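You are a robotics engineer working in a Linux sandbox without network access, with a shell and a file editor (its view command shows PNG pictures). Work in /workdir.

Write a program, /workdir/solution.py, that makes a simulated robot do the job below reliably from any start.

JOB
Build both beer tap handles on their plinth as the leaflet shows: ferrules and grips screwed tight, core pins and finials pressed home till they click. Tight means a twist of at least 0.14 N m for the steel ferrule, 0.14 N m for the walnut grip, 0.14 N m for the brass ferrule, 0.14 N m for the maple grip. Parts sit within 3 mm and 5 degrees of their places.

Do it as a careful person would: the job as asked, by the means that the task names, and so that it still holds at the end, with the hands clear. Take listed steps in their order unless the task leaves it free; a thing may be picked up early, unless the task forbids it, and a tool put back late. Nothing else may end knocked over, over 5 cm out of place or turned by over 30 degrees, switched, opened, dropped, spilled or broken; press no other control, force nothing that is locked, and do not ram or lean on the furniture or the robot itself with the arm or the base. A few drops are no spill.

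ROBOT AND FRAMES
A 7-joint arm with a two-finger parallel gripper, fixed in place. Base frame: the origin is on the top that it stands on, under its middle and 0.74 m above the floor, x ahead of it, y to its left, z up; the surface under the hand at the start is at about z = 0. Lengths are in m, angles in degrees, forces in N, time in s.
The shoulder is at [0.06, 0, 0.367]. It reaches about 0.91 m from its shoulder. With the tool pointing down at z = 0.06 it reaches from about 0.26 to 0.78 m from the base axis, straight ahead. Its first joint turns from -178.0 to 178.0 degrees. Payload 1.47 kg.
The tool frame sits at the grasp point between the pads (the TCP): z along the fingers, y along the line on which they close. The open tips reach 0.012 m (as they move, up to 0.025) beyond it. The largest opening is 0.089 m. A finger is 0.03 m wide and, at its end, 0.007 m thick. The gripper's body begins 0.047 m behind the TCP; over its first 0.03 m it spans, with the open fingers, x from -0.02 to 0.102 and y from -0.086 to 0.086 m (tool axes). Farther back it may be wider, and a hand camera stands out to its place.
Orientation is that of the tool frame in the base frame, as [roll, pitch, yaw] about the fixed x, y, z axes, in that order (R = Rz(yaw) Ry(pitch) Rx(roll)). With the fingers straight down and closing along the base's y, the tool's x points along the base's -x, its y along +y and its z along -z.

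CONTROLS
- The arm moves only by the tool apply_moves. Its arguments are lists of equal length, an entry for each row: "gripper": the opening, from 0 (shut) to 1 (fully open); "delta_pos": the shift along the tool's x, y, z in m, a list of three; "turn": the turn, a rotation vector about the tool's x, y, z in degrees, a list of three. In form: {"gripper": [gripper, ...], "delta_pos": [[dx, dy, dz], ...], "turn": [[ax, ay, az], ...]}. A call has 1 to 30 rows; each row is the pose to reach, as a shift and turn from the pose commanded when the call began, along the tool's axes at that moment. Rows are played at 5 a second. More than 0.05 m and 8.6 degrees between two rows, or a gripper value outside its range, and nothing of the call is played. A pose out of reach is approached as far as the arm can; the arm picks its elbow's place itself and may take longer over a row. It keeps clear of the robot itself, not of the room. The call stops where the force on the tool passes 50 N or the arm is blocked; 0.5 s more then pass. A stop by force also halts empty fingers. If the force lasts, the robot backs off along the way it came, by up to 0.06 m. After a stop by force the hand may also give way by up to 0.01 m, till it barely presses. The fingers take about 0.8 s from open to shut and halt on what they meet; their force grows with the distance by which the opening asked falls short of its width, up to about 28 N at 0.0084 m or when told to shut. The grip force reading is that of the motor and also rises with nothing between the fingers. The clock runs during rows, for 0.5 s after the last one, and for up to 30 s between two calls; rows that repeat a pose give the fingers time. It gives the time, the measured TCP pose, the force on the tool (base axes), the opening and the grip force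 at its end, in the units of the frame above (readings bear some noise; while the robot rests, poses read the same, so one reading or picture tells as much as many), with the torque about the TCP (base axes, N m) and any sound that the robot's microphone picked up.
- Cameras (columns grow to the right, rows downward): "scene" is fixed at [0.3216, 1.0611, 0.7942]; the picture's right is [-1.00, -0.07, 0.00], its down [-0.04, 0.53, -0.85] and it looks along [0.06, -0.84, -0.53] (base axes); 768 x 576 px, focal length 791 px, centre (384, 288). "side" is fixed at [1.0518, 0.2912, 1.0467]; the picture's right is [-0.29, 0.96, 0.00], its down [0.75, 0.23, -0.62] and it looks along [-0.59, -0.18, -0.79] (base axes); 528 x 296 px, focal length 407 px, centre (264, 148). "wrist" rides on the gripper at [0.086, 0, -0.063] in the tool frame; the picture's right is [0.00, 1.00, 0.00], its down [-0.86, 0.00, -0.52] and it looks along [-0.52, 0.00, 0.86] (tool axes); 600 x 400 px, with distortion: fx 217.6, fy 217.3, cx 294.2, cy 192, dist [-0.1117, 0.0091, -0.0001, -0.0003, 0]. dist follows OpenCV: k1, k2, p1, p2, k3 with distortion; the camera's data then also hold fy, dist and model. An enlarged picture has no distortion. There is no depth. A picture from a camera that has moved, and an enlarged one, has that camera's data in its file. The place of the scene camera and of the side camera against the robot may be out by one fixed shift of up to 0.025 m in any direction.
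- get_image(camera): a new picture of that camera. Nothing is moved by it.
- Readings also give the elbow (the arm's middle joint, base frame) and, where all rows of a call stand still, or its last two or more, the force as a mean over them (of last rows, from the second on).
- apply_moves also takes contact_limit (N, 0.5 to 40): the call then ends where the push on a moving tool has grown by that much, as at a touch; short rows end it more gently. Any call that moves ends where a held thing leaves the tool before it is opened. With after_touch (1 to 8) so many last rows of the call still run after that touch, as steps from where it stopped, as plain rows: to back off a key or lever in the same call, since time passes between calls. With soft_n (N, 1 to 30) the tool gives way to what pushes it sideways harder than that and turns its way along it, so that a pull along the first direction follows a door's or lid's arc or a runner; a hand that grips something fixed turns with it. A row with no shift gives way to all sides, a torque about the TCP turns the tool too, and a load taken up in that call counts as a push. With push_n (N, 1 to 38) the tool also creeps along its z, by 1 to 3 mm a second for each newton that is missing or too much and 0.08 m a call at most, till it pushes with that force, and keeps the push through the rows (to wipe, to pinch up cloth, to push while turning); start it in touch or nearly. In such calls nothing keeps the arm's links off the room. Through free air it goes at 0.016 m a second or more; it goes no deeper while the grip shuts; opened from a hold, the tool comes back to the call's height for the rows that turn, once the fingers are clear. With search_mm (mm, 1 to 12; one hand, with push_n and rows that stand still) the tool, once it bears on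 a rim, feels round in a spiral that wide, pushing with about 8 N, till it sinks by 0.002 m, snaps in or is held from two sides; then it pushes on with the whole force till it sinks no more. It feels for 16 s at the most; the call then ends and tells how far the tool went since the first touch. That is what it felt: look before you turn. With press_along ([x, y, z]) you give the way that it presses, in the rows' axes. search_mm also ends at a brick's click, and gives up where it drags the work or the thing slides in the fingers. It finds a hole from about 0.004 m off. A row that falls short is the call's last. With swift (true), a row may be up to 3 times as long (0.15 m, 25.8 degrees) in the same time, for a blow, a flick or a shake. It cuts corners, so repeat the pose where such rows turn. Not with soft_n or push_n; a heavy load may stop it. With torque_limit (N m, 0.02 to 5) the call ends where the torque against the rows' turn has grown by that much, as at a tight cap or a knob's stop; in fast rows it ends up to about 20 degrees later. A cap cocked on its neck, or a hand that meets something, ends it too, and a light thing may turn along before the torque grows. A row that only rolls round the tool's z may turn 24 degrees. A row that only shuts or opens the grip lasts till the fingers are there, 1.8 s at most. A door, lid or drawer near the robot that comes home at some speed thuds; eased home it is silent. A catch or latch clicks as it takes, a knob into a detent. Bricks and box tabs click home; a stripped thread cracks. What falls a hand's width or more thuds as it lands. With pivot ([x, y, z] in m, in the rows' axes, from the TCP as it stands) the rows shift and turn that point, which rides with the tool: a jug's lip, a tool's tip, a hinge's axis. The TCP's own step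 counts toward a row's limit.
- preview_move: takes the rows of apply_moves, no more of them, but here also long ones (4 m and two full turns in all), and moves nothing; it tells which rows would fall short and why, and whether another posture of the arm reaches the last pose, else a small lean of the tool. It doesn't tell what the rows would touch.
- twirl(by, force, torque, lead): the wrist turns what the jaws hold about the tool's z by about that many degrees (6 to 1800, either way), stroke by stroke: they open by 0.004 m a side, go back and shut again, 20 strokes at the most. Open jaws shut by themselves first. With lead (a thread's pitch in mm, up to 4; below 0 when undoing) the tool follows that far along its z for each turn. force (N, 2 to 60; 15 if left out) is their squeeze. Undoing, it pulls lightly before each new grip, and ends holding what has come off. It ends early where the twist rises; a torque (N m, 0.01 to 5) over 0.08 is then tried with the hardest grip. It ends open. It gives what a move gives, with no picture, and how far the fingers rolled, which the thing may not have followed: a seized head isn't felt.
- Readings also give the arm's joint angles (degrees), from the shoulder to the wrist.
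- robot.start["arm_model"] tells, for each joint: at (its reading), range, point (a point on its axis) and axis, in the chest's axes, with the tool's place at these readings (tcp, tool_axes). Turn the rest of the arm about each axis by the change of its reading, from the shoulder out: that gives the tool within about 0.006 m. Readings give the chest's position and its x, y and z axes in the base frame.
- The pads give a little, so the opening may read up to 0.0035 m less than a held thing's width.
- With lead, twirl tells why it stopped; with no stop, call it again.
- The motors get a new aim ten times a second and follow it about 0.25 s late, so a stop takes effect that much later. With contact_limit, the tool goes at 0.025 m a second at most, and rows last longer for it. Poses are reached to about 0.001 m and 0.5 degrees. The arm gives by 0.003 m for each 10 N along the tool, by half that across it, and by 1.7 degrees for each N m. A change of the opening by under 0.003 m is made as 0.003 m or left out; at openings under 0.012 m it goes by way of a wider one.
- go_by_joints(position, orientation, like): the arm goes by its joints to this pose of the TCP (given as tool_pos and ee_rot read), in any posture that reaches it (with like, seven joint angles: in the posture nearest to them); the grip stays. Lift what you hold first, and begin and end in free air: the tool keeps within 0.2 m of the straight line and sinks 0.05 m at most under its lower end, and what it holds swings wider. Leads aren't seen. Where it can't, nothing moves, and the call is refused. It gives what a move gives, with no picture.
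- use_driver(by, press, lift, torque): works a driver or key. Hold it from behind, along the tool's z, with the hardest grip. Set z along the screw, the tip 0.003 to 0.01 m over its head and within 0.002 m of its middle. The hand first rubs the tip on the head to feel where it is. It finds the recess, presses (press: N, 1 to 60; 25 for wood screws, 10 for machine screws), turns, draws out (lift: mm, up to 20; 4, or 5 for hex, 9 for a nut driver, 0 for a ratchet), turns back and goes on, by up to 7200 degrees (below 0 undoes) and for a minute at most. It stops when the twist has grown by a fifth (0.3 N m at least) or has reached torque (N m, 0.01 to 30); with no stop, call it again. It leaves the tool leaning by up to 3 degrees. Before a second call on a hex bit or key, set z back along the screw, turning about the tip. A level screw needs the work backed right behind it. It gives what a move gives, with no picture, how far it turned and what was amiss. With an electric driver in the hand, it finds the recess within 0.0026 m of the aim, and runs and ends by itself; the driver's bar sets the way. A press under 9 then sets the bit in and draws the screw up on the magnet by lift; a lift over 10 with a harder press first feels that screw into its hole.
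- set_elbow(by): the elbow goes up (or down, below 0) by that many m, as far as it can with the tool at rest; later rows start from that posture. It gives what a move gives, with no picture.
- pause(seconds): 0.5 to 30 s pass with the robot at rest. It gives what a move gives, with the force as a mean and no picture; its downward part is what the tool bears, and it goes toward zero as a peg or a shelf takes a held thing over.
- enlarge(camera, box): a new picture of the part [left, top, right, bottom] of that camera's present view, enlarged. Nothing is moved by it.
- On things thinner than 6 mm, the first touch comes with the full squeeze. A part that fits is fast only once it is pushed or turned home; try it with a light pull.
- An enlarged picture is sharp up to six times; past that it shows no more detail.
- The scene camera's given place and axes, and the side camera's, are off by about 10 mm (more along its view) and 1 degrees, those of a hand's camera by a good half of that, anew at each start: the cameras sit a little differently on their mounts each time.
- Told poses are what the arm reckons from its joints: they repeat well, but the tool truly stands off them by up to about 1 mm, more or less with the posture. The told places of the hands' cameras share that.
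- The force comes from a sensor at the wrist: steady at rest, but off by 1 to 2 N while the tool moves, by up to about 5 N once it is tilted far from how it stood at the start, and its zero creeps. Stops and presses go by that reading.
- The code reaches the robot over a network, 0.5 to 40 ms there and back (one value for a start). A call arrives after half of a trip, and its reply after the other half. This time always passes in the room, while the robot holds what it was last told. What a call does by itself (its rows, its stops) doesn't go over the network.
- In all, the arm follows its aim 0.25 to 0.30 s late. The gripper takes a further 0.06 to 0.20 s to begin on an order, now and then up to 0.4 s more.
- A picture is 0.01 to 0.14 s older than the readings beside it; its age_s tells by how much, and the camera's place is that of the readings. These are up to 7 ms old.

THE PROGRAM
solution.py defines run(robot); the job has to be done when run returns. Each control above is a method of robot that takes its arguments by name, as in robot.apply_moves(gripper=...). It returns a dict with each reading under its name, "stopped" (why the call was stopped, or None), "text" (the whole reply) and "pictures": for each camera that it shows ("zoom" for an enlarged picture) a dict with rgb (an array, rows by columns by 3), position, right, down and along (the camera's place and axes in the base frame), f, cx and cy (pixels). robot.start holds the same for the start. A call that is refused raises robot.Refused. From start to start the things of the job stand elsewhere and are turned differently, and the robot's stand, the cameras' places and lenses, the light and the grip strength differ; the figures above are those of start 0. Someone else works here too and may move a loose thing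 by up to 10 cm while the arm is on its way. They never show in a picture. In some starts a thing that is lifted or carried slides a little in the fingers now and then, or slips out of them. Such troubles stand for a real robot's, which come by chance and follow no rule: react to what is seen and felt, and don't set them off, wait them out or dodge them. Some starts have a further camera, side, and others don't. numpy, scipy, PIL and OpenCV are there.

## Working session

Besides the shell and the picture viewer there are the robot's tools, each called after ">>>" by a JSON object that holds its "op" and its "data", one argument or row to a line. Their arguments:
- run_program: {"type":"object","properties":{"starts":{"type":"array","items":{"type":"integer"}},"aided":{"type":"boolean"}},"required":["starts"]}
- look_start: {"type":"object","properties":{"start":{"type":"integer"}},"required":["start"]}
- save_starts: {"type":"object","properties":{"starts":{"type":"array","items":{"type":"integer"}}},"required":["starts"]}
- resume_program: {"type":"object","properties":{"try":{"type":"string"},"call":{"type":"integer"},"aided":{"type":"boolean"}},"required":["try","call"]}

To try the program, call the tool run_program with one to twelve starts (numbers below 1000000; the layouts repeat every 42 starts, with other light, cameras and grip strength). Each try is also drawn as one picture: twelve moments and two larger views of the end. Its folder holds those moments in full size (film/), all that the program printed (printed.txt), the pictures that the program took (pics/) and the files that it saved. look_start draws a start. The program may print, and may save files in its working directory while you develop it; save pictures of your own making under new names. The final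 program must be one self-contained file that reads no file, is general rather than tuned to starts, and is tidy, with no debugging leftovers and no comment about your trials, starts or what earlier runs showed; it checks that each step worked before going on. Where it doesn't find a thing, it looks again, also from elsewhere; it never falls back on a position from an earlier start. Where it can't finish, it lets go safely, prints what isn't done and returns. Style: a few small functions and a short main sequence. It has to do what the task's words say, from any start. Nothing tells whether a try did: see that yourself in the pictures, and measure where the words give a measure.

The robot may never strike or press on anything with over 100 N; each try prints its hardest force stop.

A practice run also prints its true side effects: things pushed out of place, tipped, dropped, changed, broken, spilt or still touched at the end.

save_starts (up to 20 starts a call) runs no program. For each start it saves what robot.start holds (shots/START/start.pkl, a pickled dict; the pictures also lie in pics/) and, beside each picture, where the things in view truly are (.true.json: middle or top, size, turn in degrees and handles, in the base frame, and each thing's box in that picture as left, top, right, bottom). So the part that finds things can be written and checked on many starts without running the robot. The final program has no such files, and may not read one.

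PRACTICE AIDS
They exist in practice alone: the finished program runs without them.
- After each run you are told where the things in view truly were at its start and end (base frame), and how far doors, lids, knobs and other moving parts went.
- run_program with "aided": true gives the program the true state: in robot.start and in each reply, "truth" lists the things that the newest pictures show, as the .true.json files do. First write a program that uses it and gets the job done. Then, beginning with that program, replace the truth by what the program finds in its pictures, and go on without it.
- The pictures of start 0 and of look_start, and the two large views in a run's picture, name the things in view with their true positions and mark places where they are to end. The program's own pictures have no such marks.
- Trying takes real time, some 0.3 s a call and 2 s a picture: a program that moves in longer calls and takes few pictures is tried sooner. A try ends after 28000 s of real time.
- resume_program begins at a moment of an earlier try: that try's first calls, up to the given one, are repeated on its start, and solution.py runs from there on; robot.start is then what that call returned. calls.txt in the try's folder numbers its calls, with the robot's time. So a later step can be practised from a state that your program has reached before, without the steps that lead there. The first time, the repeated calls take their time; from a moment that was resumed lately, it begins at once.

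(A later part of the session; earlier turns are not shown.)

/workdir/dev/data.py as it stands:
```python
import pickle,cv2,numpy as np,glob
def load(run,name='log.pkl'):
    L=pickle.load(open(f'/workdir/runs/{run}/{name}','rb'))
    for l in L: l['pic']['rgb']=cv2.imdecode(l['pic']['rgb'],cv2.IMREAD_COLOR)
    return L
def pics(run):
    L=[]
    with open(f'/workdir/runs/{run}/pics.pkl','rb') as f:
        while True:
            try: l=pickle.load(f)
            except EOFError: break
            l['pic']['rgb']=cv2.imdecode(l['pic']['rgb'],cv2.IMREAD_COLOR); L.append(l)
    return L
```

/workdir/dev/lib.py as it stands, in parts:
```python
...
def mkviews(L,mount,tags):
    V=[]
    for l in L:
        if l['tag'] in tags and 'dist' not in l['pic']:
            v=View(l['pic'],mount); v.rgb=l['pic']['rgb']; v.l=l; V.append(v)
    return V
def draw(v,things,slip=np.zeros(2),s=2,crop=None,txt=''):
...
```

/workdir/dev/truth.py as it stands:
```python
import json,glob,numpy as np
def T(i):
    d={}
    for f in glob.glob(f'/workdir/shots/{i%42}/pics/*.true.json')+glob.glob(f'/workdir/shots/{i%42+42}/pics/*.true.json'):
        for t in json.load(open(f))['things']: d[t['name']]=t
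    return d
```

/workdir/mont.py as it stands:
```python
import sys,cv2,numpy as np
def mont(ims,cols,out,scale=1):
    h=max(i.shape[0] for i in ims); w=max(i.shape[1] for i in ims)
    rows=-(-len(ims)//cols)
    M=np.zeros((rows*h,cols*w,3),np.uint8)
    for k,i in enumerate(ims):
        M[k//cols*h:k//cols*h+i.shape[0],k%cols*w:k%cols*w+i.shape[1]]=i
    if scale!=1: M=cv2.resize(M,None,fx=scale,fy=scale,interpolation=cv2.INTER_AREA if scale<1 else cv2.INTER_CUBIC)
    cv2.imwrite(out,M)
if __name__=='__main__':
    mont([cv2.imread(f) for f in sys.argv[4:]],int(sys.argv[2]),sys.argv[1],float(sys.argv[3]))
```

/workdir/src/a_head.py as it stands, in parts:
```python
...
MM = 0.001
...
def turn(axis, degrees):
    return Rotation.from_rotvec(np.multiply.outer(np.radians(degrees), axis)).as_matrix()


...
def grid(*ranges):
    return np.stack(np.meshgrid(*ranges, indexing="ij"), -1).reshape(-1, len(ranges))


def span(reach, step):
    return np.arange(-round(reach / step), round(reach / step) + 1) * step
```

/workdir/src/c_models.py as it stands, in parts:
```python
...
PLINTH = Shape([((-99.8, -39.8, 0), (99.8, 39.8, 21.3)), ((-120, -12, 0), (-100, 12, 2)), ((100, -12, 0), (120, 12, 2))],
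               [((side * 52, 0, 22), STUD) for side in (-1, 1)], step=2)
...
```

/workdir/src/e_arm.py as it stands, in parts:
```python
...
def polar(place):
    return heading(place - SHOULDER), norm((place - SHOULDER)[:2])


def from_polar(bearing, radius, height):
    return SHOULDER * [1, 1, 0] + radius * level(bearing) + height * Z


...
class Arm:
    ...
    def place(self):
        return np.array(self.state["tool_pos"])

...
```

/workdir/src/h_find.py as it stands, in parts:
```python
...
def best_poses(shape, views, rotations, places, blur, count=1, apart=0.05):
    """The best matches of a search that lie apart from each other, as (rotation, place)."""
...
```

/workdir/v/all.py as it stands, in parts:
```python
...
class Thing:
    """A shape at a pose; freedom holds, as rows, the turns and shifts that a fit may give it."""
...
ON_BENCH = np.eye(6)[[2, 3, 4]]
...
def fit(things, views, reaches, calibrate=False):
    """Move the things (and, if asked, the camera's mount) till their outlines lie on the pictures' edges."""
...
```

>>> {"op": "run_program", "data": {
  "starts": [0,6,7,12,15,23,27,28],
  "aided": true
}}

```text
start 0: the program crashed; ended at 80 s after 66 calls; force stops 0; side effects: none; picture: runs/014_start0/film.png
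truly, at the start (base frame, m): red collar middle [0.396, 0.242, 0.006], turned 134.0 degrees; white collar middle [0.504, 0.098, 0.019], turned -33.0 degrees; wooden barrel middle [0.348, -0.181, 0.021], turned -93.0 degrees; black collar middle [0.205, -0.311, 0.02], turned -133.0 degrees; blue collar middle [0.252, -0.19, 0.02], turned -158.0 degrees; wooden hop cone middle [0.279, -0.059, 0.021], turned -153.0 degrees; steel ferrule middle [0.392, 0.052, 0.013], turned -90.0 degrees; walnut grip middle [0.257, 0.018, 0.016], turned 155.0 degrees; steel core pin middle [0.568, -0.017, 0.063], turned 40.0 degrees; steel finial middle [0.659, 0.071, 0.015], turned 7.0 degrees; brass ferrule middle [0.293, -0.244, 0.027], turned -12.0 degrees; maple grip middle [0.175, -0.243, 0.029], turned -133.0 degrees; brass core pin middle [0.245, -0.273, 0.063], turned 43.0 degrees; brass finial middle [0.098, -0.298, 0.016], turned -176.0 degrees; barrel handle rack middle [0.504, 0.057, 0.02], turned -140.0 degrees
truly, at the end (base frame, m): red collar middle [0.396, 0.242, 0.006], turned 134.0 degrees; white collar middle [0.504, 0.098, 0.019], turned -33.0 degrees; wooden barrel middle [0.348, -0.181, 0.021], turned -93.0 degrees; black collar middle [0.205, -0.311, 0.02], turned -133.0 degrees; blue collar middle [0.252, -0.19, 0.02], turned -158.0 degrees; wooden hop cone middle [0.279, -0.059, 0.021], turned -153.0 degrees; steel ferrule middle [0.392, 0.052, 0.013], turned -90.0 degrees; walnut grip middle [0.257, 0.018, 0.016], turned 155.0 degrees; steel core pin middle [0.568, -0.017, 0.063], turned 40.0 degrees; steel finial middle [0.659, 0.071, 0.015], turned 7.0 degrees; brass ferrule middle [0.293, -0.244, 0.027], turned -12.0 degrees; maple grip middle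 [0.175, -0.243, 0.029], turned -133.0 degrees; brass core pin middle [0.245, -0.273, 0.063], turned 43.0 degrees; brass finial middle [0.098, -0.298, 0.016], turned -176.0 degrees; hop handle rack middle [0.179, -0.201, 0.02], turned -137.0 degrees
Traceback (most recent call last):
  File "solution.py", line 764, in run
    _TAG[0]='survey'; V=survey_views(job); find_fixtures(job,V); del V
                        ~~~~~~~~~~~~^^^^^
  File "solution.py", line 729, in survey_views
    views += look(job, from_polar(bearing, max(radius, 0.17), 0.015), 0.2, 3, 0.45, 20)
             ~~~~^^^^^^^^^^^^^^^^^^^^^^^^^^^^^^^^^^^^^^^^^^^^^^^^^^^^^^^^^^^^^^^^^^^^^^
  File "solution.py", line 653, in look
    raise Trouble("no place to look from")
<run_path>.Trouble: no place to look from

start 6: the program crashed; ended at 79 s after 72 calls; force stops 0; side effects: none; picture: runs/014_start6/film.png
truly, at the start (base frame, m): red collar middle [0.385, -0.022, 0.006], turned -61.0 degrees; white collar middle [0.261, 0.03, 0.006], turned -47.0 degrees; wooden barrel middle [0.511, 0.161, 0.021], turned 113.0 degrees; black collar middle [0.092, -0.305, 0.019], turned 112.0 degrees; blue collar middle [0.337, -0.11, 0.006], turned -41.0 degrees; wooden hop cone middle [0.253, -0.226, 0.021], turned 7.0 degrees; steel ferrule middle [0.233, 0.114, 0.013], turned -33.0 degrees; walnut grip middle [0.542, 0.022, 0.016], turned -51.0 degrees; steel core pin middle [0.482, 0.055, 0.063], turned 46.0 degrees; steel finial middle [0.498, -0.025, 0.015], turned 131.0 degrees; brass ferrule middle [0.191, -0.016, 0.013], turned -41.0 degrees; maple grip middle [0.395, -0.126, 0.016], turned -8.0 degrees; brass core pin middle [0.157, -0.321, 0.063], turned 40.0 degrees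; brass finial middle [0.123, -0.359, 0.03], turned 9.0 degrees; barrel handle rack middle [0.411, 0.122, 0.02], turned -134.0 degrees
truly, at the end (base frame, m): red collar middle [0.385, -0.022, 0.006], turned -61.0 degrees; white collar middle [0.261, 0.03, 0.006], turned -47.0 degrees; wooden barrel middle [0.511, 0.161, 0.021], turned 113.0 degrees; black collar middle [0.092, -0.305, 0.019], turned 112.0 degrees; blue collar middle [0.337, -0.11, 0.006], turned -41.0 degrees; wooden hop cone middle [0.253, -0.226, 0.021], turned 7.0 degrees; steel ferrule middle [0.233, 0.114, 0.013], turned -33.0 degrees; walnut grip middle [0.542, 0.022, 0.016], turned -51.0 degrees; steel core pin middle [0.482, 0.055, 0.063], turned 46.0 degrees; steel finial middle [0.498, -0.025, 0.015], turned 131.0 degrees; brass ferrule middle [0.191, -0.016, 0.013], turned -41.0 degrees; maple grip middle [0.395, -0.126, 0.016], turned -8.0 degrees; brass core pin middle [0.157, -0.321, 0.063], turned 40.0 degrees; brass finial middle [0.123, -0.359, 0.03], turned 9.0 degrees; hop handle rack middle [0.094, -0.246, 0.02], turned -140.0 degrees
Traceback (most recent call last):
  File "solution.py", line 764, in run
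    _TAG[0]='survey'; V=survey_views(job); find_fixtures(job,V); del V
                        ~~~~~~~~~~~~^^^^^
  File "solution.py", line 729, in survey_views
    views += look(job, from_polar(bearing, max(radius, 0.17), 0.015), 0.2, 3, 0.45, 20)
             ~~~~^^^^^^^^^^^^^^^^^^^^^^^^^^^^^^^^^^^^^^^^^^^^^^^^^^^^^^^^^^^^^^^^^^^^^^
  File "solution.py", line 653, in look
    raise Trouble("no place to look from")
<run_path>.Trouble: no place to look from

start 7: the program crashed; ended at 67 s after 60 calls; force stops 0; side effects: none; picture: runs/014_start7/film.png
truly, at the start (base frame, m): red collar middle [0.481, 0.414, 0.006], turned -153.0 degrees; white collar middle [0.124, 0.487, 0.02], turned -10.0 degrees; wooden barrel middle [0.227, 0.282, 0.021], turned -69.0 degrees; black collar middle [0.218, -0.172, 0.006], turned -79.0 degrees; blue collar middle [0.207, 0.086, 0.006], turned -75.0 degrees; wooden hop cone middle [0.188, 0.161, 0.021], turned -118.0 degrees; steel ferrule middle [0.14, 0.283, 0.013], turned 48.0 degrees; walnut grip middle [0.206, 0.375, 0.03], turned 161.0 degrees; steel core pin middle [0.318, 0.4, 0.063], turned 71.0 degrees; steel finial middle [0.26, 0.558, 0.015], turned -46.0 degrees; brass ferrule middle [0.36, -0.148, 0.013], turned -107.0 degrees; maple grip middle [0.362, 0.08, 0.015], turned 11.0 degrees; brass core pin middle [0.4, -0.045, 0.063], turned 90.0 degrees; brass finial middle [0.29, 0.066, 0.019], turned -106.0 degrees; tap handle leaflet middle [0.565, 0.129, 0.133], turned -85.0 degrees; barrel handle rack middle [0.225, 0.432, 0.02], turned -109.0 degrees
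truly, at the end (base frame, m): red collar middle [0.481, 0.414, 0.006], turned -153.0 degrees; white collar middle [0.124, 0.487, 0.02], turned -10.0 degrees; wooden barrel middle [0.227, 0.282, 0.021], turned -69.0 degrees; black collar middle [0.218, -0.172, 0.006], turned -79.0 degrees; blue collar middle [0.207, 0.086, 0.006], turned -75.0 degrees; wooden hop cone middle [0.188, 0.161, 0.021], turned -118.0 degrees; steel ferrule middle [0.14, 0.283, 0.013], turned 48.0 degrees; walnut grip middle [0.206, 0.375, 0.03], turned 161.0 degrees; steel core pin middle [0.318, 0.4, 0.063], turned 71.0 degrees; steel finial middle [0.26, 0.558, 0.015], turned -46.0 degrees; brass ferrule middle [0.36, -0.148, 0.013], turned -107.0 degrees; maple grip middle [0.362, 0.08, 0.015], turned 11.0 degrees; brass core pin middle [0.4, -0.045, 0.063], turned 90.0 degrees; brass finial middle [0.29, 0.066, 0.019], turned -106.0 degrees; hop handle rack middle [0.302, -0.045, 0.02], turned -90.0 degrees; tap handle leaflet middle [0.565, 0.129, 0.133], turned -85.0 degrees
Traceback (most recent call last):
  File "solution.py", line 764, in run
    _TAG[0]='survey'; V=survey_views(job); find_fixtures(job,V); del V
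                        ~~~~~~~~~~~~^^^^^
  File "solution.py", line 729, in survey_views
    views += look(job, from_polar(bearing, max(radius, 0.17), 0.015), 0.2, 3, 0.45, 20)
             ~~~~^^^^^^^^^^^^^^^^^^^^^^^^^^^^^^^^^^^^^^^^^^^^^^^^^^^^^^^^^^^^^^^^^^^^^^
  File "solution.py", line 653, in look
    raise Trouble("no place to look from")
<run_path>.Trouble: no place to look from

start 12: the program crashed; ended at 34 s after 24 calls; force stops 0; side effects: none; picture: runs/014_start12/film.png
truly, at the start (base frame, m): red collar middle [0.232, 0.063, 0.006], turned -102.0 degrees; white collar middle [-0.028, -0.172, 0.006], turned -129.0 degrees; wooden barrel middle [0.332, -0.031, 0.021], turned -60.0 degrees; black collar middle [0.039, -0.199, 0.006], turned -103.0 degrees; blue collar middle [-0.154, -0.308, 0.006], turned 141.0 degrees; wooden hop cone middle [0.143, -0.425, 0.021], turned 48.0 degrees; steel ferrule middle [0.422, -0.25, 0.013], turned -72.0 degrees; walnut grip middle [0.199, -0.093, 0.03], turned -37.0 degrees; steel core pin middle [0.313, -0.211, 0.063], turned 44.0 degrees; steel finial middle [0.232, -0.403, 0.015], turned -46.0 degrees; brass ferrule middle [0.08, -0.603, 0.013], turned 80.0 degrees; maple grip middle [0.065, -0.438, 0.028], turned -72.0 degrees; brass core pin middle [0.071, -0.508, 0.063], turned 50.0 degrees; brass finial middle [0.015, -0.613, 0.016], turned 137.0 degrees; barrel handle rack middle [0.245, -0.141, 0.02], turned -136.0 degrees
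truly, at the end (base frame, m): red collar middle [0.232, 0.063, 0.006], turned -102.0 degrees; white collar middle [-0.028, -0.172, 0.006], turned -129.0 degrees; wooden barrel middle [0.332, -0.031, 0.021], turned -60.0 degrees; black collar middle [0.039, -0.199, 0.006], turned -103.0 degrees; blue collar middle [-0.154, -0.308, 0.006], turned 141.0 degrees; wooden hop cone middle [0.143, -0.425, 0.021], turned 48.0 degrees; steel ferrule middle [0.422, -0.25, 0.013], turned -72.0 degrees; walnut grip middle [0.199, -0.093, 0.03], turned -37.0 degrees; steel core pin middle [0.313, -0.211, 0.063], turned 44.0 degrees; steel finial middle [0.232, -0.403, 0.015], turned -46.0 degrees; brass ferrule middle [0.08, -0.603, 0.013], turned 80.0 degrees; maple grip middle [0.065, -0.438, 0.028], turned -72.0 degrees; brass core pin middle [0.071, -0.508, 0.063], turned 50.0 degrees; brass finial middle [0.015, -0.613, 0.016], turned 137.0 degrees; barrel handle rack middle [0.245, -0.141, 0.02], turned -136.0 degrees; hop handle rack middle [-0.005, -0.446, 0.02], turned -130.0 degrees
Traceback (most recent call last):
  File "solution.py", line 764, in run
    _TAG[0]='survey'; V=survey_views(job); find_fixtures(job,V); del V
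                        ~~~~~~~~~~~~^^^^^
  File "solution.py", line 729, in survey_views
    views += look(job, from_polar(bearing, max(radius, 0.17), 0.015), 0.2, 3, 0.45, 20)
             ~~~~^^^^^^^^^^^^^^^^^^^^^^^^^^^^^^^^^^^^^^^^^^^^^^^^^^^^^^^^^^^^^^^^^^^^^^
  File "solution.py", line 653, in look
    raise Trouble("no place to look from")
<run_path>.Trouble: no place to look from

start 15: the program crashed; ended at 92 s after 83 calls; force stops 8, the hardest at 60 N; side effects: none; picture: runs/014_start15/film.png
truly, at the start (base frame, m): red collar middle [0.06, 0.369, 0.006], turned 168.0 degrees; white collar middle [0.491, 0.44, 0.006], turned -69.0 degrees; wooden barrel middle [0.439, 0.2, 0.021], turned 62.0 degrees; black collar middle [0.207, 0.04, 0.006], turned -44.0 degrees; blue collar middle [0.187, 0.208, 0.006], turned -164.0 degrees; wooden hop cone middle [0.37, 0.126, 0.021], turned -104.0 degrees; steel ferrule middle [0.368, 0.331, 0.013], turned 163.0 degrees; walnut grip middle [0.16, 0.106, 0.016], turned -78.0 degrees; steel core pin middle [0.397, 0.418, 0.063], turned 92.0 degrees; steel finial middle [0.348, 0.536, 0.015], turned 39.0 degrees; brass ferrule middle [0.414, -0.13, 0.027], turned 25.0 degrees; maple grip middle [0.224, 0.168, 0.016], turned -166.0 degrees; brass core pin middle [0.405, -0.075, 0.063], turned 93.0 degrees; brass finial middle [0.457, 0.0, 0.014], turned 92.0 degrees; tap handle leaflet middle [0.576, 0.18, 0.133], turned -90.0 degrees; hop handle rack middle [0.307, -0.081, 0.02], turned -87.0 degrees
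truly, at the end (base frame, m): red collar middle [0.06, 0.369, 0.006], turned 168.0 degrees; white collar middle [0.491, 0.44, 0.006], turned -69.0 degrees; wooden barrel middle [0.439, 0.2, 0.021], turned 62.0 degrees; black collar middle [0.207, 0.04, 0.006], turned -44.0 degrees; blue collar middle [0.187, 0.208, 0.006], turned -164.0 degrees; wooden hop cone middle [0.37, 0.126, 0.021], turned -104.0 degrees; steel ferrule middle [0.368, 0.331, 0.013], turned 163.0 degrees; walnut grip middle [0.16, 0.106, 0.016], turned -78.0 degrees; steel core pin middle [0.397, 0.418, 0.063], turned 92.0 degrees; steel finial middle [0.348, 0.536, 0.015], turned 39.0 degrees; brass ferrule middle [0.414, -0.13, 0.027], turned 25.0 degrees; maple grip middle [0.224, 0.168, 0.016], turned -166.0 degrees; brass core pin middle [0.405, -0.075, 0.063], turned 93.0 degrees; brass finial middle [0.457, 0.0, 0.014], turned 92.0 degrees; hop handle rack middle [0.307, -0.081, 0.02], turned -87.0 degrees
Traceback (most recent call last):
  File "solution.py", line 762, in run
    _TAG[0]='plinth'; over,views=find_plinth(job); find_fixtures(job,over+views)
                                 ~~~~~~~~~~~^^^^^
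  File "solution.py", line 699, in find_plinth
    raise Trouble("the plinth was not found")
<run_path>.Trouble: the plinth was not found

start 23: the program crashed; ended at 67 s after 59 calls; force stops 0; side effects: none; picture: runs/014_start23/film.png
truly, at the start (base frame, m): red collar middle [0.253, 0.439, 0.02], turned -13.0 degrees; white collar middle [0.345, 0.331, 0.02], turned 3.0 degrees; wooden barrel middle [0.21, 0.249, 0.021], turned -155.0 degrees; black collar middle [0.219, -0.236, 0.006], turned -133.0 degrees; blue collar middle [0.155, 0.05, 0.006], turned 14.0 degrees; wooden hop cone middle [0.166, 0.156, 0.021], turned 83.0 degrees; steel ferrule middle [0.365, 0.24, 0.013], turned -142.0 degrees; walnut grip middle [0.255, 0.51, 0.015], turned 5.0 degrees; steel core pin middle [0.356, 0.391, 0.063], turned 82.0 degrees; steel finial middle [0.343, 0.092, 0.015], turned 42.0 degrees; brass ferrule middle [0.408, -0.108, 0.013], turned 177.0 degrees; maple grip middle [0.378, 0.155, 0.016], turned -9.0 degrees; brass core pin middle [0.346, -0.074, 0.063], turned 93.0 degrees; brass finial middle [0.23, 0.005, 0.016], turned 161.0 degrees; barrel handle rack middle [0.259, 0.405, 0.02], turned -98.0 degrees; tap handle leaflet middle [0.522, 0.145, 0.133], turned -91.0 degrees
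truly, at the end (base frame, m): red collar middle [0.253, 0.439, 0.02], turned -13.0 degrees; white collar middle [0.345, 0.331, 0.02], turned 3.0 degrees; wooden barrel middle [0.21, 0.249, 0.021], turned -155.0 degrees; black collar middle [0.219, -0.236, 0.006], turned -133.0 degrees; blue collar middle [0.155, 0.05, 0.006], turned 14.0 degrees; wooden hop cone middle [0.166, 0.156, 0.021], turned 83.0 degrees; steel ferrule middle [0.365, 0.24, 0.013], turned -142.0 degrees; walnut grip middle [0.255, 0.51, 0.015], turned 5.0 degrees; steel core pin middle [0.356, 0.391, 0.063], turned 82.0 degrees; steel finial middle [0.343, 0.092, 0.015], turned 42.0 degrees; brass ferrule middle [0.408, -0.108, 0.013], turned 177.0 degrees; maple grip middle [0.378, 0.155, 0.016], turned -9.0 degrees; brass core pin middle [0.346, -0.074, 0.063], turned 93.0 degrees; brass finial middle [0.23, 0.005, 0.016], turned 161.0 degrees; hop handle rack middle [0.248, -0.08, 0.02], turned -87.0 degrees
Traceback (most recent call last):
  File "solution.py", line 764, in run
    _TAG[0]='survey'; V=survey_views(job); find_fixtures(job,V); del V
                        ~~~~~~~~~~~~^^^^^
  File "solution.py", line 729, in survey_views
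    views += look(job, from_polar(bearing, max(radius, 0.17), 0.015), 0.2, 3, 0.45, 20)
             ~~~~^^^^^^^^^^^^^^^^^^^^^^^^^^^^^^^^^^^^^^^^^^^^^^^^^^^^^^^^^^^^^^^^^^^^^^
  File "solution.py", line 653, in look
    raise Trouble("no place to look from")
<run_path>.Trouble: no place to look from

start 27: the program crashed; ended at 36 s after 24 calls; force stops 0; side effects: none; picture: runs/014_start27/film.png
truly, at the start (base frame, m): red collar middle [0.137, 0.511, 0.006], turned -59.0 degrees; white collar middle [0.183, 0.198, 0.018], turned 47.0 degrees; wooden barrel middle [0.46, 0.169, 0.021], turned 4.0 degrees; black collar middle [0.733, 0.398, 0.006], turned -58.0 degrees; blue collar middle [0.333, 0.223, 0.006], turned 5.0 degrees; wooden hop cone middle [0.426, 0.397, 0.021], turned 68.0 degrees; steel ferrule middle [0.248, 0.31, 0.013], turned -117.0 degrees; walnut grip middle [0.311, 0.108, 0.016], turned -53.0 degrees; steel core pin middle [0.17, 0.383, 0.063], turned 172.0 degrees; steel finial middle [0.154, 0.272, 0.029], turned -90.0 degrees; brass ferrule middle [0.714, 0.452, 0.013], turned -79.0 degrees; maple grip middle [0.556, 0.332, 0.023], turned 77.0 degrees; brass core pin middle [0.642, 0.314, 0.063], turned 176.0 degrees; brass finial middle [0.392, 0.22, 0.016], turned -120.0 degrees; hop handle rack middle [0.636, 0.217, 0.02], turned -4.0 degrees
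truly, at the end (base frame, m): red collar middle [0.137, 0.511, 0.006], turned -59.0 degrees; white collar middle [0.183, 0.198, 0.018], turned 47.0 degrees; wooden barrel middle [0.46, 0.169, 0.021], turned 4.0 degrees; black collar middle [0.733, 0.398, 0.006], turned -58.0 degrees; blue collar middle [0.333, 0.223, 0.006], turned 5.0 degrees; wooden hop cone middle [0.426, 0.397, 0.021], turned 68.0 degrees; steel ferrule middle [0.248, 0.31, 0.013], turned -117.0 degrees; walnut grip middle [0.311, 0.108, 0.016], turned -53.0 degrees; steel core pin middle [0.17, 0.383, 0.063], turned 172.0 degrees; steel finial middle [0.154, 0.272, 0.029], turned -90.0 degrees; brass ferrule middle [0.714, 0.452, 0.013], turned -79.0 degrees; maple grip middle [0.556, 0.332, 0.023], turned 77.0 degrees; brass core pin middle [0.642, 0.314, 0.063], turned 176.0 degrees; brass finial middle [0.392, 0.22, 0.016], turned -120.0 degrees; tap handle leaflet middle [0.457, 0.569, 0.133], turned -1.0 degrees; hop handle rack middle [0.636, 0.217, 0.02], turned -4.0 degrees
Traceback (most recent call last):
  File "solution.py", line 764, in run
    _TAG[0]='survey'; V=survey_views(job); find_fixtures(job,V); del V
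                        ~~~~~~~~~~~~^^^^^
  File "solution.py", line 729, in survey_views
    views += look(job, from_polar(bearing, max(radius, 0.17), 0.015), 0.2, 3, 0.45, 20)
             ~~~~^^^^^^^^^^^^^^^^^^^^^^^^^^^^^^^^^^^^^^^^^^^^^^^^^^^^^^^^^^^^^^^^^^^^^^
  File "solution.py", line 653, in look
    raise Trouble("no place to look from")
<run_path>.Trouble: no place to look from

start 28: the program crashed; ended at 80 s after 71 calls; force stops 0; side effects: none; picture: runs/014_start28/film.png
truly, at the start (base frame, m): red collar middle [0.284, 0.115, 0.006], turned 39.0 degrees; white collar middle [0.513, -0.162, 0.006], turned -158.0 degrees; wooden barrel middle [0.124, -0.17, 0.021], turned 115.0 degrees; black collar middle [0.046, -0.331, 0.017], turned 176.0 degrees; blue collar middle [0.287, -0.266, 0.006], turned -162.0 degrees; wooden hop cone middle [-0.133, -0.353, 0.021], turned 177.0 degrees; steel ferrule middle [0.24, -0.327, 0.013], turned -132.0 degrees; walnut grip middle [0.47, 0.017, 0.016], turned 167.0 degrees; steel core pin middle [0.428, -0.138, 0.063], turned 45.0 degrees; steel finial middle [0.194, -0.072, 0.015], turned -169.0 degrees; brass ferrule middle [0.097, -0.537, 0.013], turned 73.0 degrees; maple grip middle [0.266, -0.375, 0.015], turned -15.0 degrees; brass core pin middle [0.004, -0.412, 0.063], turned 28.0 degrees; brass finial middle [-0.116, -0.266, 0.028], turned 28.0 degrees; tap handle leaflet middle [0.393, -0.421, 0.133], turned -135.0 degrees; hop handle rack middle [-0.043, -0.326, 0.02], turned -152.0 degrees
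truly, at the end (base frame, m): red collar middle [0.284, 0.115, 0.006], turned 39.0 degrees; white collar middle [0.513, -0.162, 0.006], turned -158.0 degrees; wooden barrel middle [0.124, -0.17, 0.021], turned 115.0 degrees; black collar middle [0.046, -0.331, 0.017], turned 176.0 degrees; blue collar middle [0.287, -0.266, 0.006], turned -162.0 degrees; wooden hop cone middle [-0.133, -0.353, 0.021], turned 177.0 degrees; steel ferrule middle [0.24, -0.327, 0.013], turned -132.0 degrees; walnut grip middle [0.47, 0.017, 0.016], turned 167.0 degrees; steel core pin middle [0.428, -0.138, 0.063], turned 45.0 degrees; steel finial middle [0.194, -0.072, 0.015], turned -169.0 degrees; brass ferrule middle [0.097, -0.537, 0.013], turned 73.0 degrees; maple grip middle [0.266, -0.375, 0.015], turned -15.0 degrees; brass core pin middle [0.004, -0.412, 0.063], turned 28.0 degrees; brass finial middle [-0.116, -0.266, 0.028], turned 28.0 degrees; hop handle rack middle [-0.043, -0.326, 0.02], turned -152.0 degrees
Traceback (most recent call last):
  File "solution.py", line 764, in run
    _TAG[0]='survey'; V=survey_views(job); find_fixtures(job,V); del V
                        ~~~~~~~~~~~~^^^^^
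  File "solution.py", line 729, in survey_views
    views += look(job, from_polar(bearing, max(radius, 0.17), 0.015), 0.2, 3, 0.45, 20)
             ~~~~^^^^^^^^^^^^^^^^^^^^^^^^^^^^^^^^^^^^^^^^^^^^^^^^^^^^^^^^^^^^^^^^^^^^^^
  File "solution.py", line 653, in look
    raise Trouble("no place to look from")
<run_path>.Trouble: no place to look from
```

```bash
cd /workdir; ls -ld --time-style=full-iso runs/014*; cut -c1-330 runs/014_start15/log.txt | head -14
```

```text
drwxr-xr-x 4 agent agent 4096 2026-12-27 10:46:17.454938029 +0000 runs/014_start0
drwxr-xr-x 4 agent agent 4096 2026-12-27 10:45:22.458940498 +0000 runs/014_start12
drwxr-xr-x 4 agent agent 4096 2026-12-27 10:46:24.446937715 +0000 runs/014_start15
drwxr-xr-x 4 agent agent 4096 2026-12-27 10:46:07.330938483 +0000 runs/014_start23
drwxr-xr-x 4 agent agent 4096 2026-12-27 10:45:43.354939560 +0000 runs/014_start27
drwxr-xr-x 4 agent agent 4096 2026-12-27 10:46:15.726938106 +0000 runs/014_start28
drwxr-xr-x 4 agent agent 4096 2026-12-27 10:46:06.318938529 +0000 runs/014_start6
drwxr-xr-x 4 agent agent 4096 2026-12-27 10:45:49.722939274 +0000 runs/014_start7
1 mv4  t 1.4 [0.4622, -0.0099, 0.4001] [180.0, 0.1, -179.9] F [0.0, 0.1, -0.2] Tz 0.0 q [79, -41, -60, 118, -34, 86, -151] w 0.0888 | 
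2 preview_move {'stopped': None, 'every row is in reach': '', 'pictures': {}}
3 mv20  t 6.0 [0.4071, 0.1414, 0.4858] [176.5, -6.7, 48.2] F [0.0, 0.1, -0.5] Tz -0.01 q [52, -28, -22, 117, -12, 82, -15] w 0.0888 | 
4 mv5  t 7.6 [0.3923, 0.1629, 0.4997] [-179.7, -9.0, 26.4] F [-0.1, 0.1, -0.7] Tz 0.0 q [48, -28, -16, 116, -8, 82, 8] w 0.0888 | mean force: [-0.21, 0.06, -0.53]
5 enlarge plinth
6 enlarge plinth
7 preview_move {'stopped': None, 'every row is in reach': '', 'pictures': {}}
8 mv8  t 13.0 [0.4213, 0.1485, 0.3652] [-179.9, 4.9, 22.4] F [0.1, 0.1, 0.3] Tz 0.0 q [47, -14, -23, 123, -5, 75, 4] w 0.0888 | mean force: [0.36, 0.24, -0.11]
9 enlarge plinth
11 mv12  t 16.1 [0.1773, 0.274, 0.3573] [179.8, 0.8, 66.6] F [0.1, 0.1, -0.1] Tz 0.0 q [67, -35, 0, 143, 0, 73, 1] w 0.0888 | mean force: [-0.49, 0.02, -0.14]
12 enlarge plinth
14 mv9  t 18.6 [0.3443, 0.2876, 0.3646] [-179.7, 4.9, 45.4] F [0.0, 0.0, 0.4] Tz 0.0 q [57, -10, -11, 120, -2, 74, 1] w 0.0888 | mean force: [0.45, -0.07, 0.27]
15 enlarge plinth
17 mv9  t 21.2 [0.2378, 0.3246, 0.4997] [179.9, -8.8, 61.1] F [0.0, -0.1, -0.8] Tz 0.0 q [66, -27, -3, 116, -2, 82, 2] w 0.0888 | mean force: [-0.45, -0.11, -0.56]
```

View /workdir/runs/014_start15/film.png

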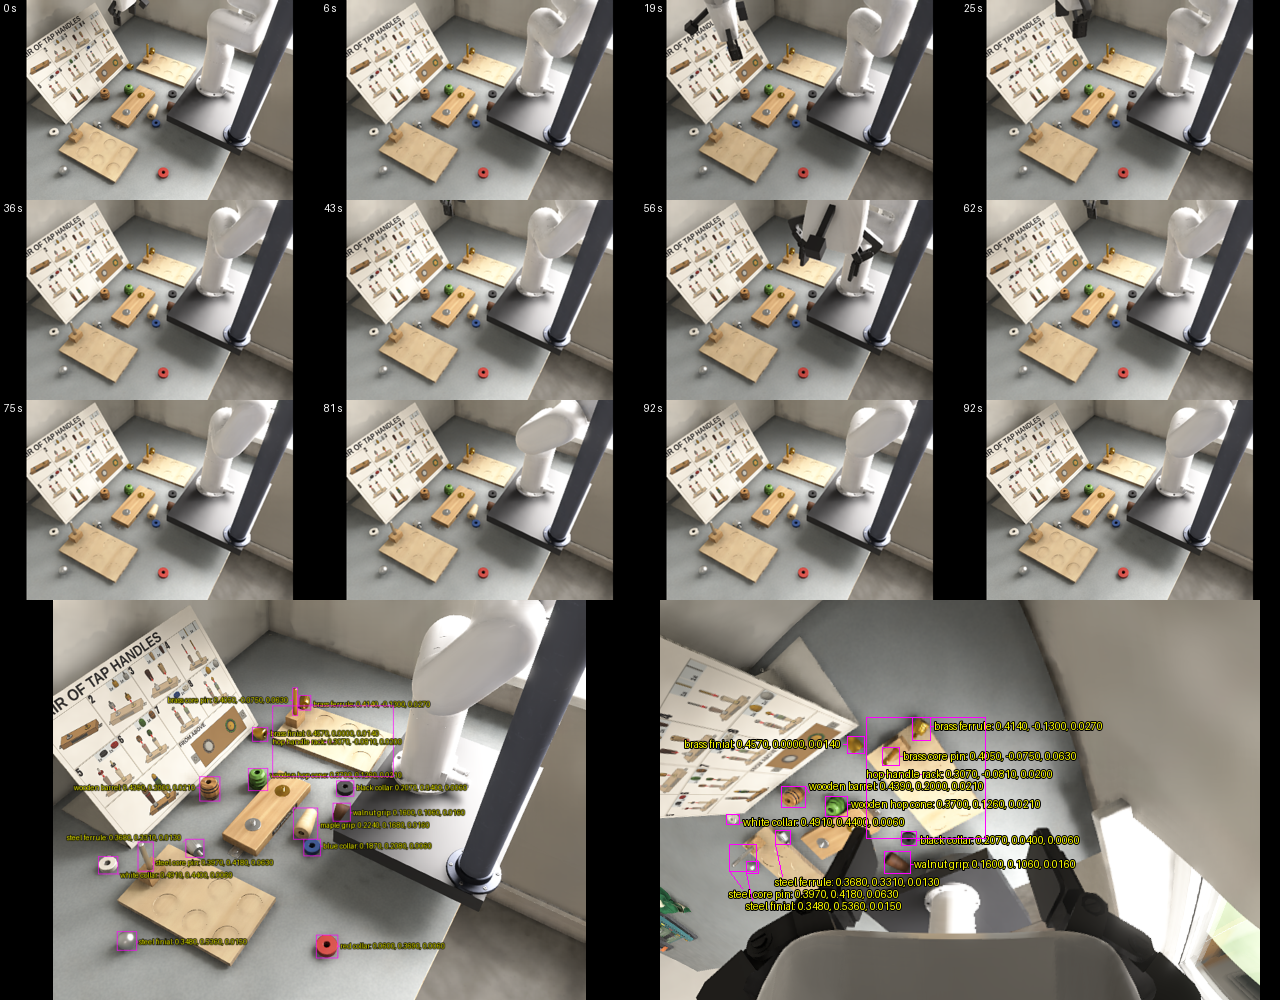

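```bash
cd /workdir && grep -n -i "stop\|force on" runs/014_start15/log.txt | cut -c1-250 | head -4; cat > dev/g1.py <<'E'
from lib import *
from truth import T
run=sys.argv[1]
L=pics(run); mount=np.zeros(6)
V=mkviews(L[:2],mount,['plinth'])
bearing=polar(np.array(L[0]['state']['tool_pos']))[0]
middle = from_polar(bearing, 0.34, 0)
places = middle + grid(span(0.24, 0.007), span(0.33, 0.007), [0]) @ turn(Z, bearing).T
t0=time.time()
th=[Thing('p',PLINTH,p,r,ON_BENCH) for r,p in best_poses(PLINTH,V,turn(Z, np.arange(0, 180, 5)),places,6*MM,6)]
print(time.time()-t0)
for t in th:
    p0=t.place.copy(); fit([t],V,[10, 10, 7, 7, 5, 5, 3, 3]); print(p0,t.place,t.score)
mont([draw(v,th,s=1) for v in V],2,'v/a.png')
E
python3 dev/g1.py 014_start15
```

```text
2:2 preview_move {'stopped': None, 'every row is in reach': '', 'pictures': {}}
7:7 preview_move {'stopped': None, 'every row is in reach': '', 'pictures': {}}
46:63 mv14  t 77.7 [0.2159, -0.3161, 0.3461] [173.4, -8.9, -57.9] F [0.6, -0.2, -0.2] Tz -0.05 q [-6, -45, -44, 142, -41, 71, 30] w 0.0888 | stopped in row 10: the force on the tool passed its limit at 51 N (the readings are from after the stop)
47:65 mv8  t 79.1 [0.21, -0.3195, 0.3454] [171.3, -9.3, -57.3] F [-0.3, -0.6, 0.3] Tz -0.01 q [-7, -45, -42, 143, -42, 71, 30] w 0.0888 | stopped in row 5: the force on the tool passed its limit at 59 N (the readings are from after the stop)
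2.890171766281128
[0.3092 0.1845 0.    ] [0.3097 0.1832 0.    ] 0.41222748687604166
[0.5651 0.0761 0.    ] [0.5615 0.0753 0.    ] 0.21960657732734867
[0.4381 0.2555 0.    ] [0.4369 0.2529 0.    ] 0.21973384383962213
[0.5691 0.195  0.    ] [0.5688 0.1925 0.    ] 0.1998835087990822
[0.4342 0.1522 0.    ] [0.4367 0.1495 0.    ] 0.22972116560417602
[0.3128 0.2409 0.    ] [0.311  0.2371 0.    ] 0.1822608259601376
```

View /workdir/v/a.png

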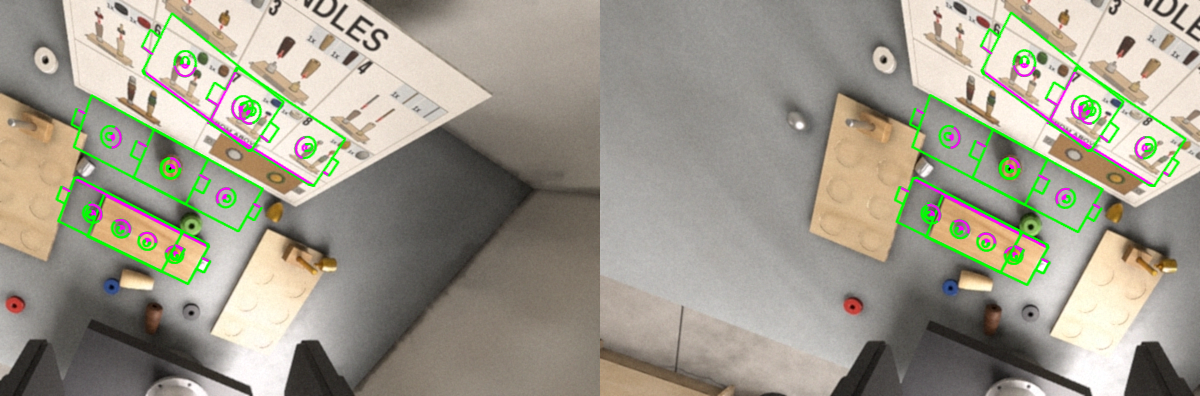

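```bash
cd /workdir && cat > dev/g2.py <<'E'
from lib import *
ims=[]
for run in sorted(glob.glob('runs/014_*')):
    run=run[5:]
    L=pics(run); mount=np.zeros(6)
    V=mkviews(L[:2],mount,['plinth'])
    bearing=polar(np.array(L[0]['state']['tool_pos']))[0]
    middle = from_polar(bearing, 0.34, 0)
    places = middle + grid(span(0.24, 0.007), span(0.33, 0.007), [0]) @ turn(Z, bearing).T
    th=[Thing('p',PLINTH,p,r,ON_BENCH) for r,p in best_poses(PLINTH,V,turn(Z, np.arange(0, 180, 5)),places,6*MM,5)]
    for t in th: fit([t],V,[10, 10, 7, 7, 5, 5, 3, 3])
    sc=sorted([round(float(t.score),2) for t in th])[::-1]; t=max(th,key=lambda t:t.score)
    W=mkviews(L[2:5],mount,['plinth'])
    sl=fit([t], W, [8, 8, 5, 5, 3, 3, 2, 2, 1.5, 1.5], calibrate=True)
    print(run,sc[:3],t.place,round(t.score,2),mount,[round(v.faint,3) for v in W])
    if '15' in run: ims+=[draw(v,[t],s,s=1) if 0 else draw(v,[t],slip=s_,s=1) for v,s_ in zip(W,sl)]
mont(ims,3,'v/a.png')
E
python3 dev/g2.py
```

```text
014_start0 [0.54, 0.29, 0.28] [ 0.3444 -0.0927  0.    ] 0.69 [-0.0037 -0.0016 -0.0019 -0.0015 -0.0022 -0.0093] [0.026, 0.026, 0.026]
014_start12 [0.52, 0.21, 0.2] [ 0.1296 -0.3003  0.    ] 0.58 [-0.0006 -0.0026 -0.0026 -0.0015 -0.0008 -0.0058] [0.03, 0.032, 0.032]
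014_start15 [0.41, 0.23, 0.22] [0.3047 0.1906 0.    ] 0.34 [-0.0071 -0.0096 -0.0114 -0.0033 -0.001  -0.0179] [0.024, 0.028, 0.025]
014_start23 [0.57, 0.26, 0.24] [0.2559 0.1301 0.    ] 0.63 [-0.0024  0.0009 -0.0027 -0.0024 -0.0058 -0.005 ] [0.024, 0.024, 0.022]
014_start27 [0.58, 0.21, 0.17] [0.4195 0.3063 0.    ] 0.66 [ 0.0059  0.0011  0.0013 -0.0015 -0.0018  0.0033] [0.025, 0.025, 0.025]
014_start28 [0.46, 0.22, 0.21] [ 0.1972 -0.2294  0.    ] 0.57 [-0.0013 -0.001   0.0169  0.0005 -0.0082  0.0054] [0.018, 0.019, 0.018]
014_start6 [0.5, 0.26, 0.2] [ 0.2721 -0.092   0.    ] 0.66 [-0.0095  0.0043  0.0029 -0.003  -0.0033 -0.0036] [0.035, 0.031, 0.033]
014_start7 [0.54, 0.2, 0.18] [0.3074 0.1811 0.    ] 0.66 [-0.0067 -0.0075 -0.0032  0.0022  0.0016 -0.0043] [0.024, 0.022, 0.022]
```

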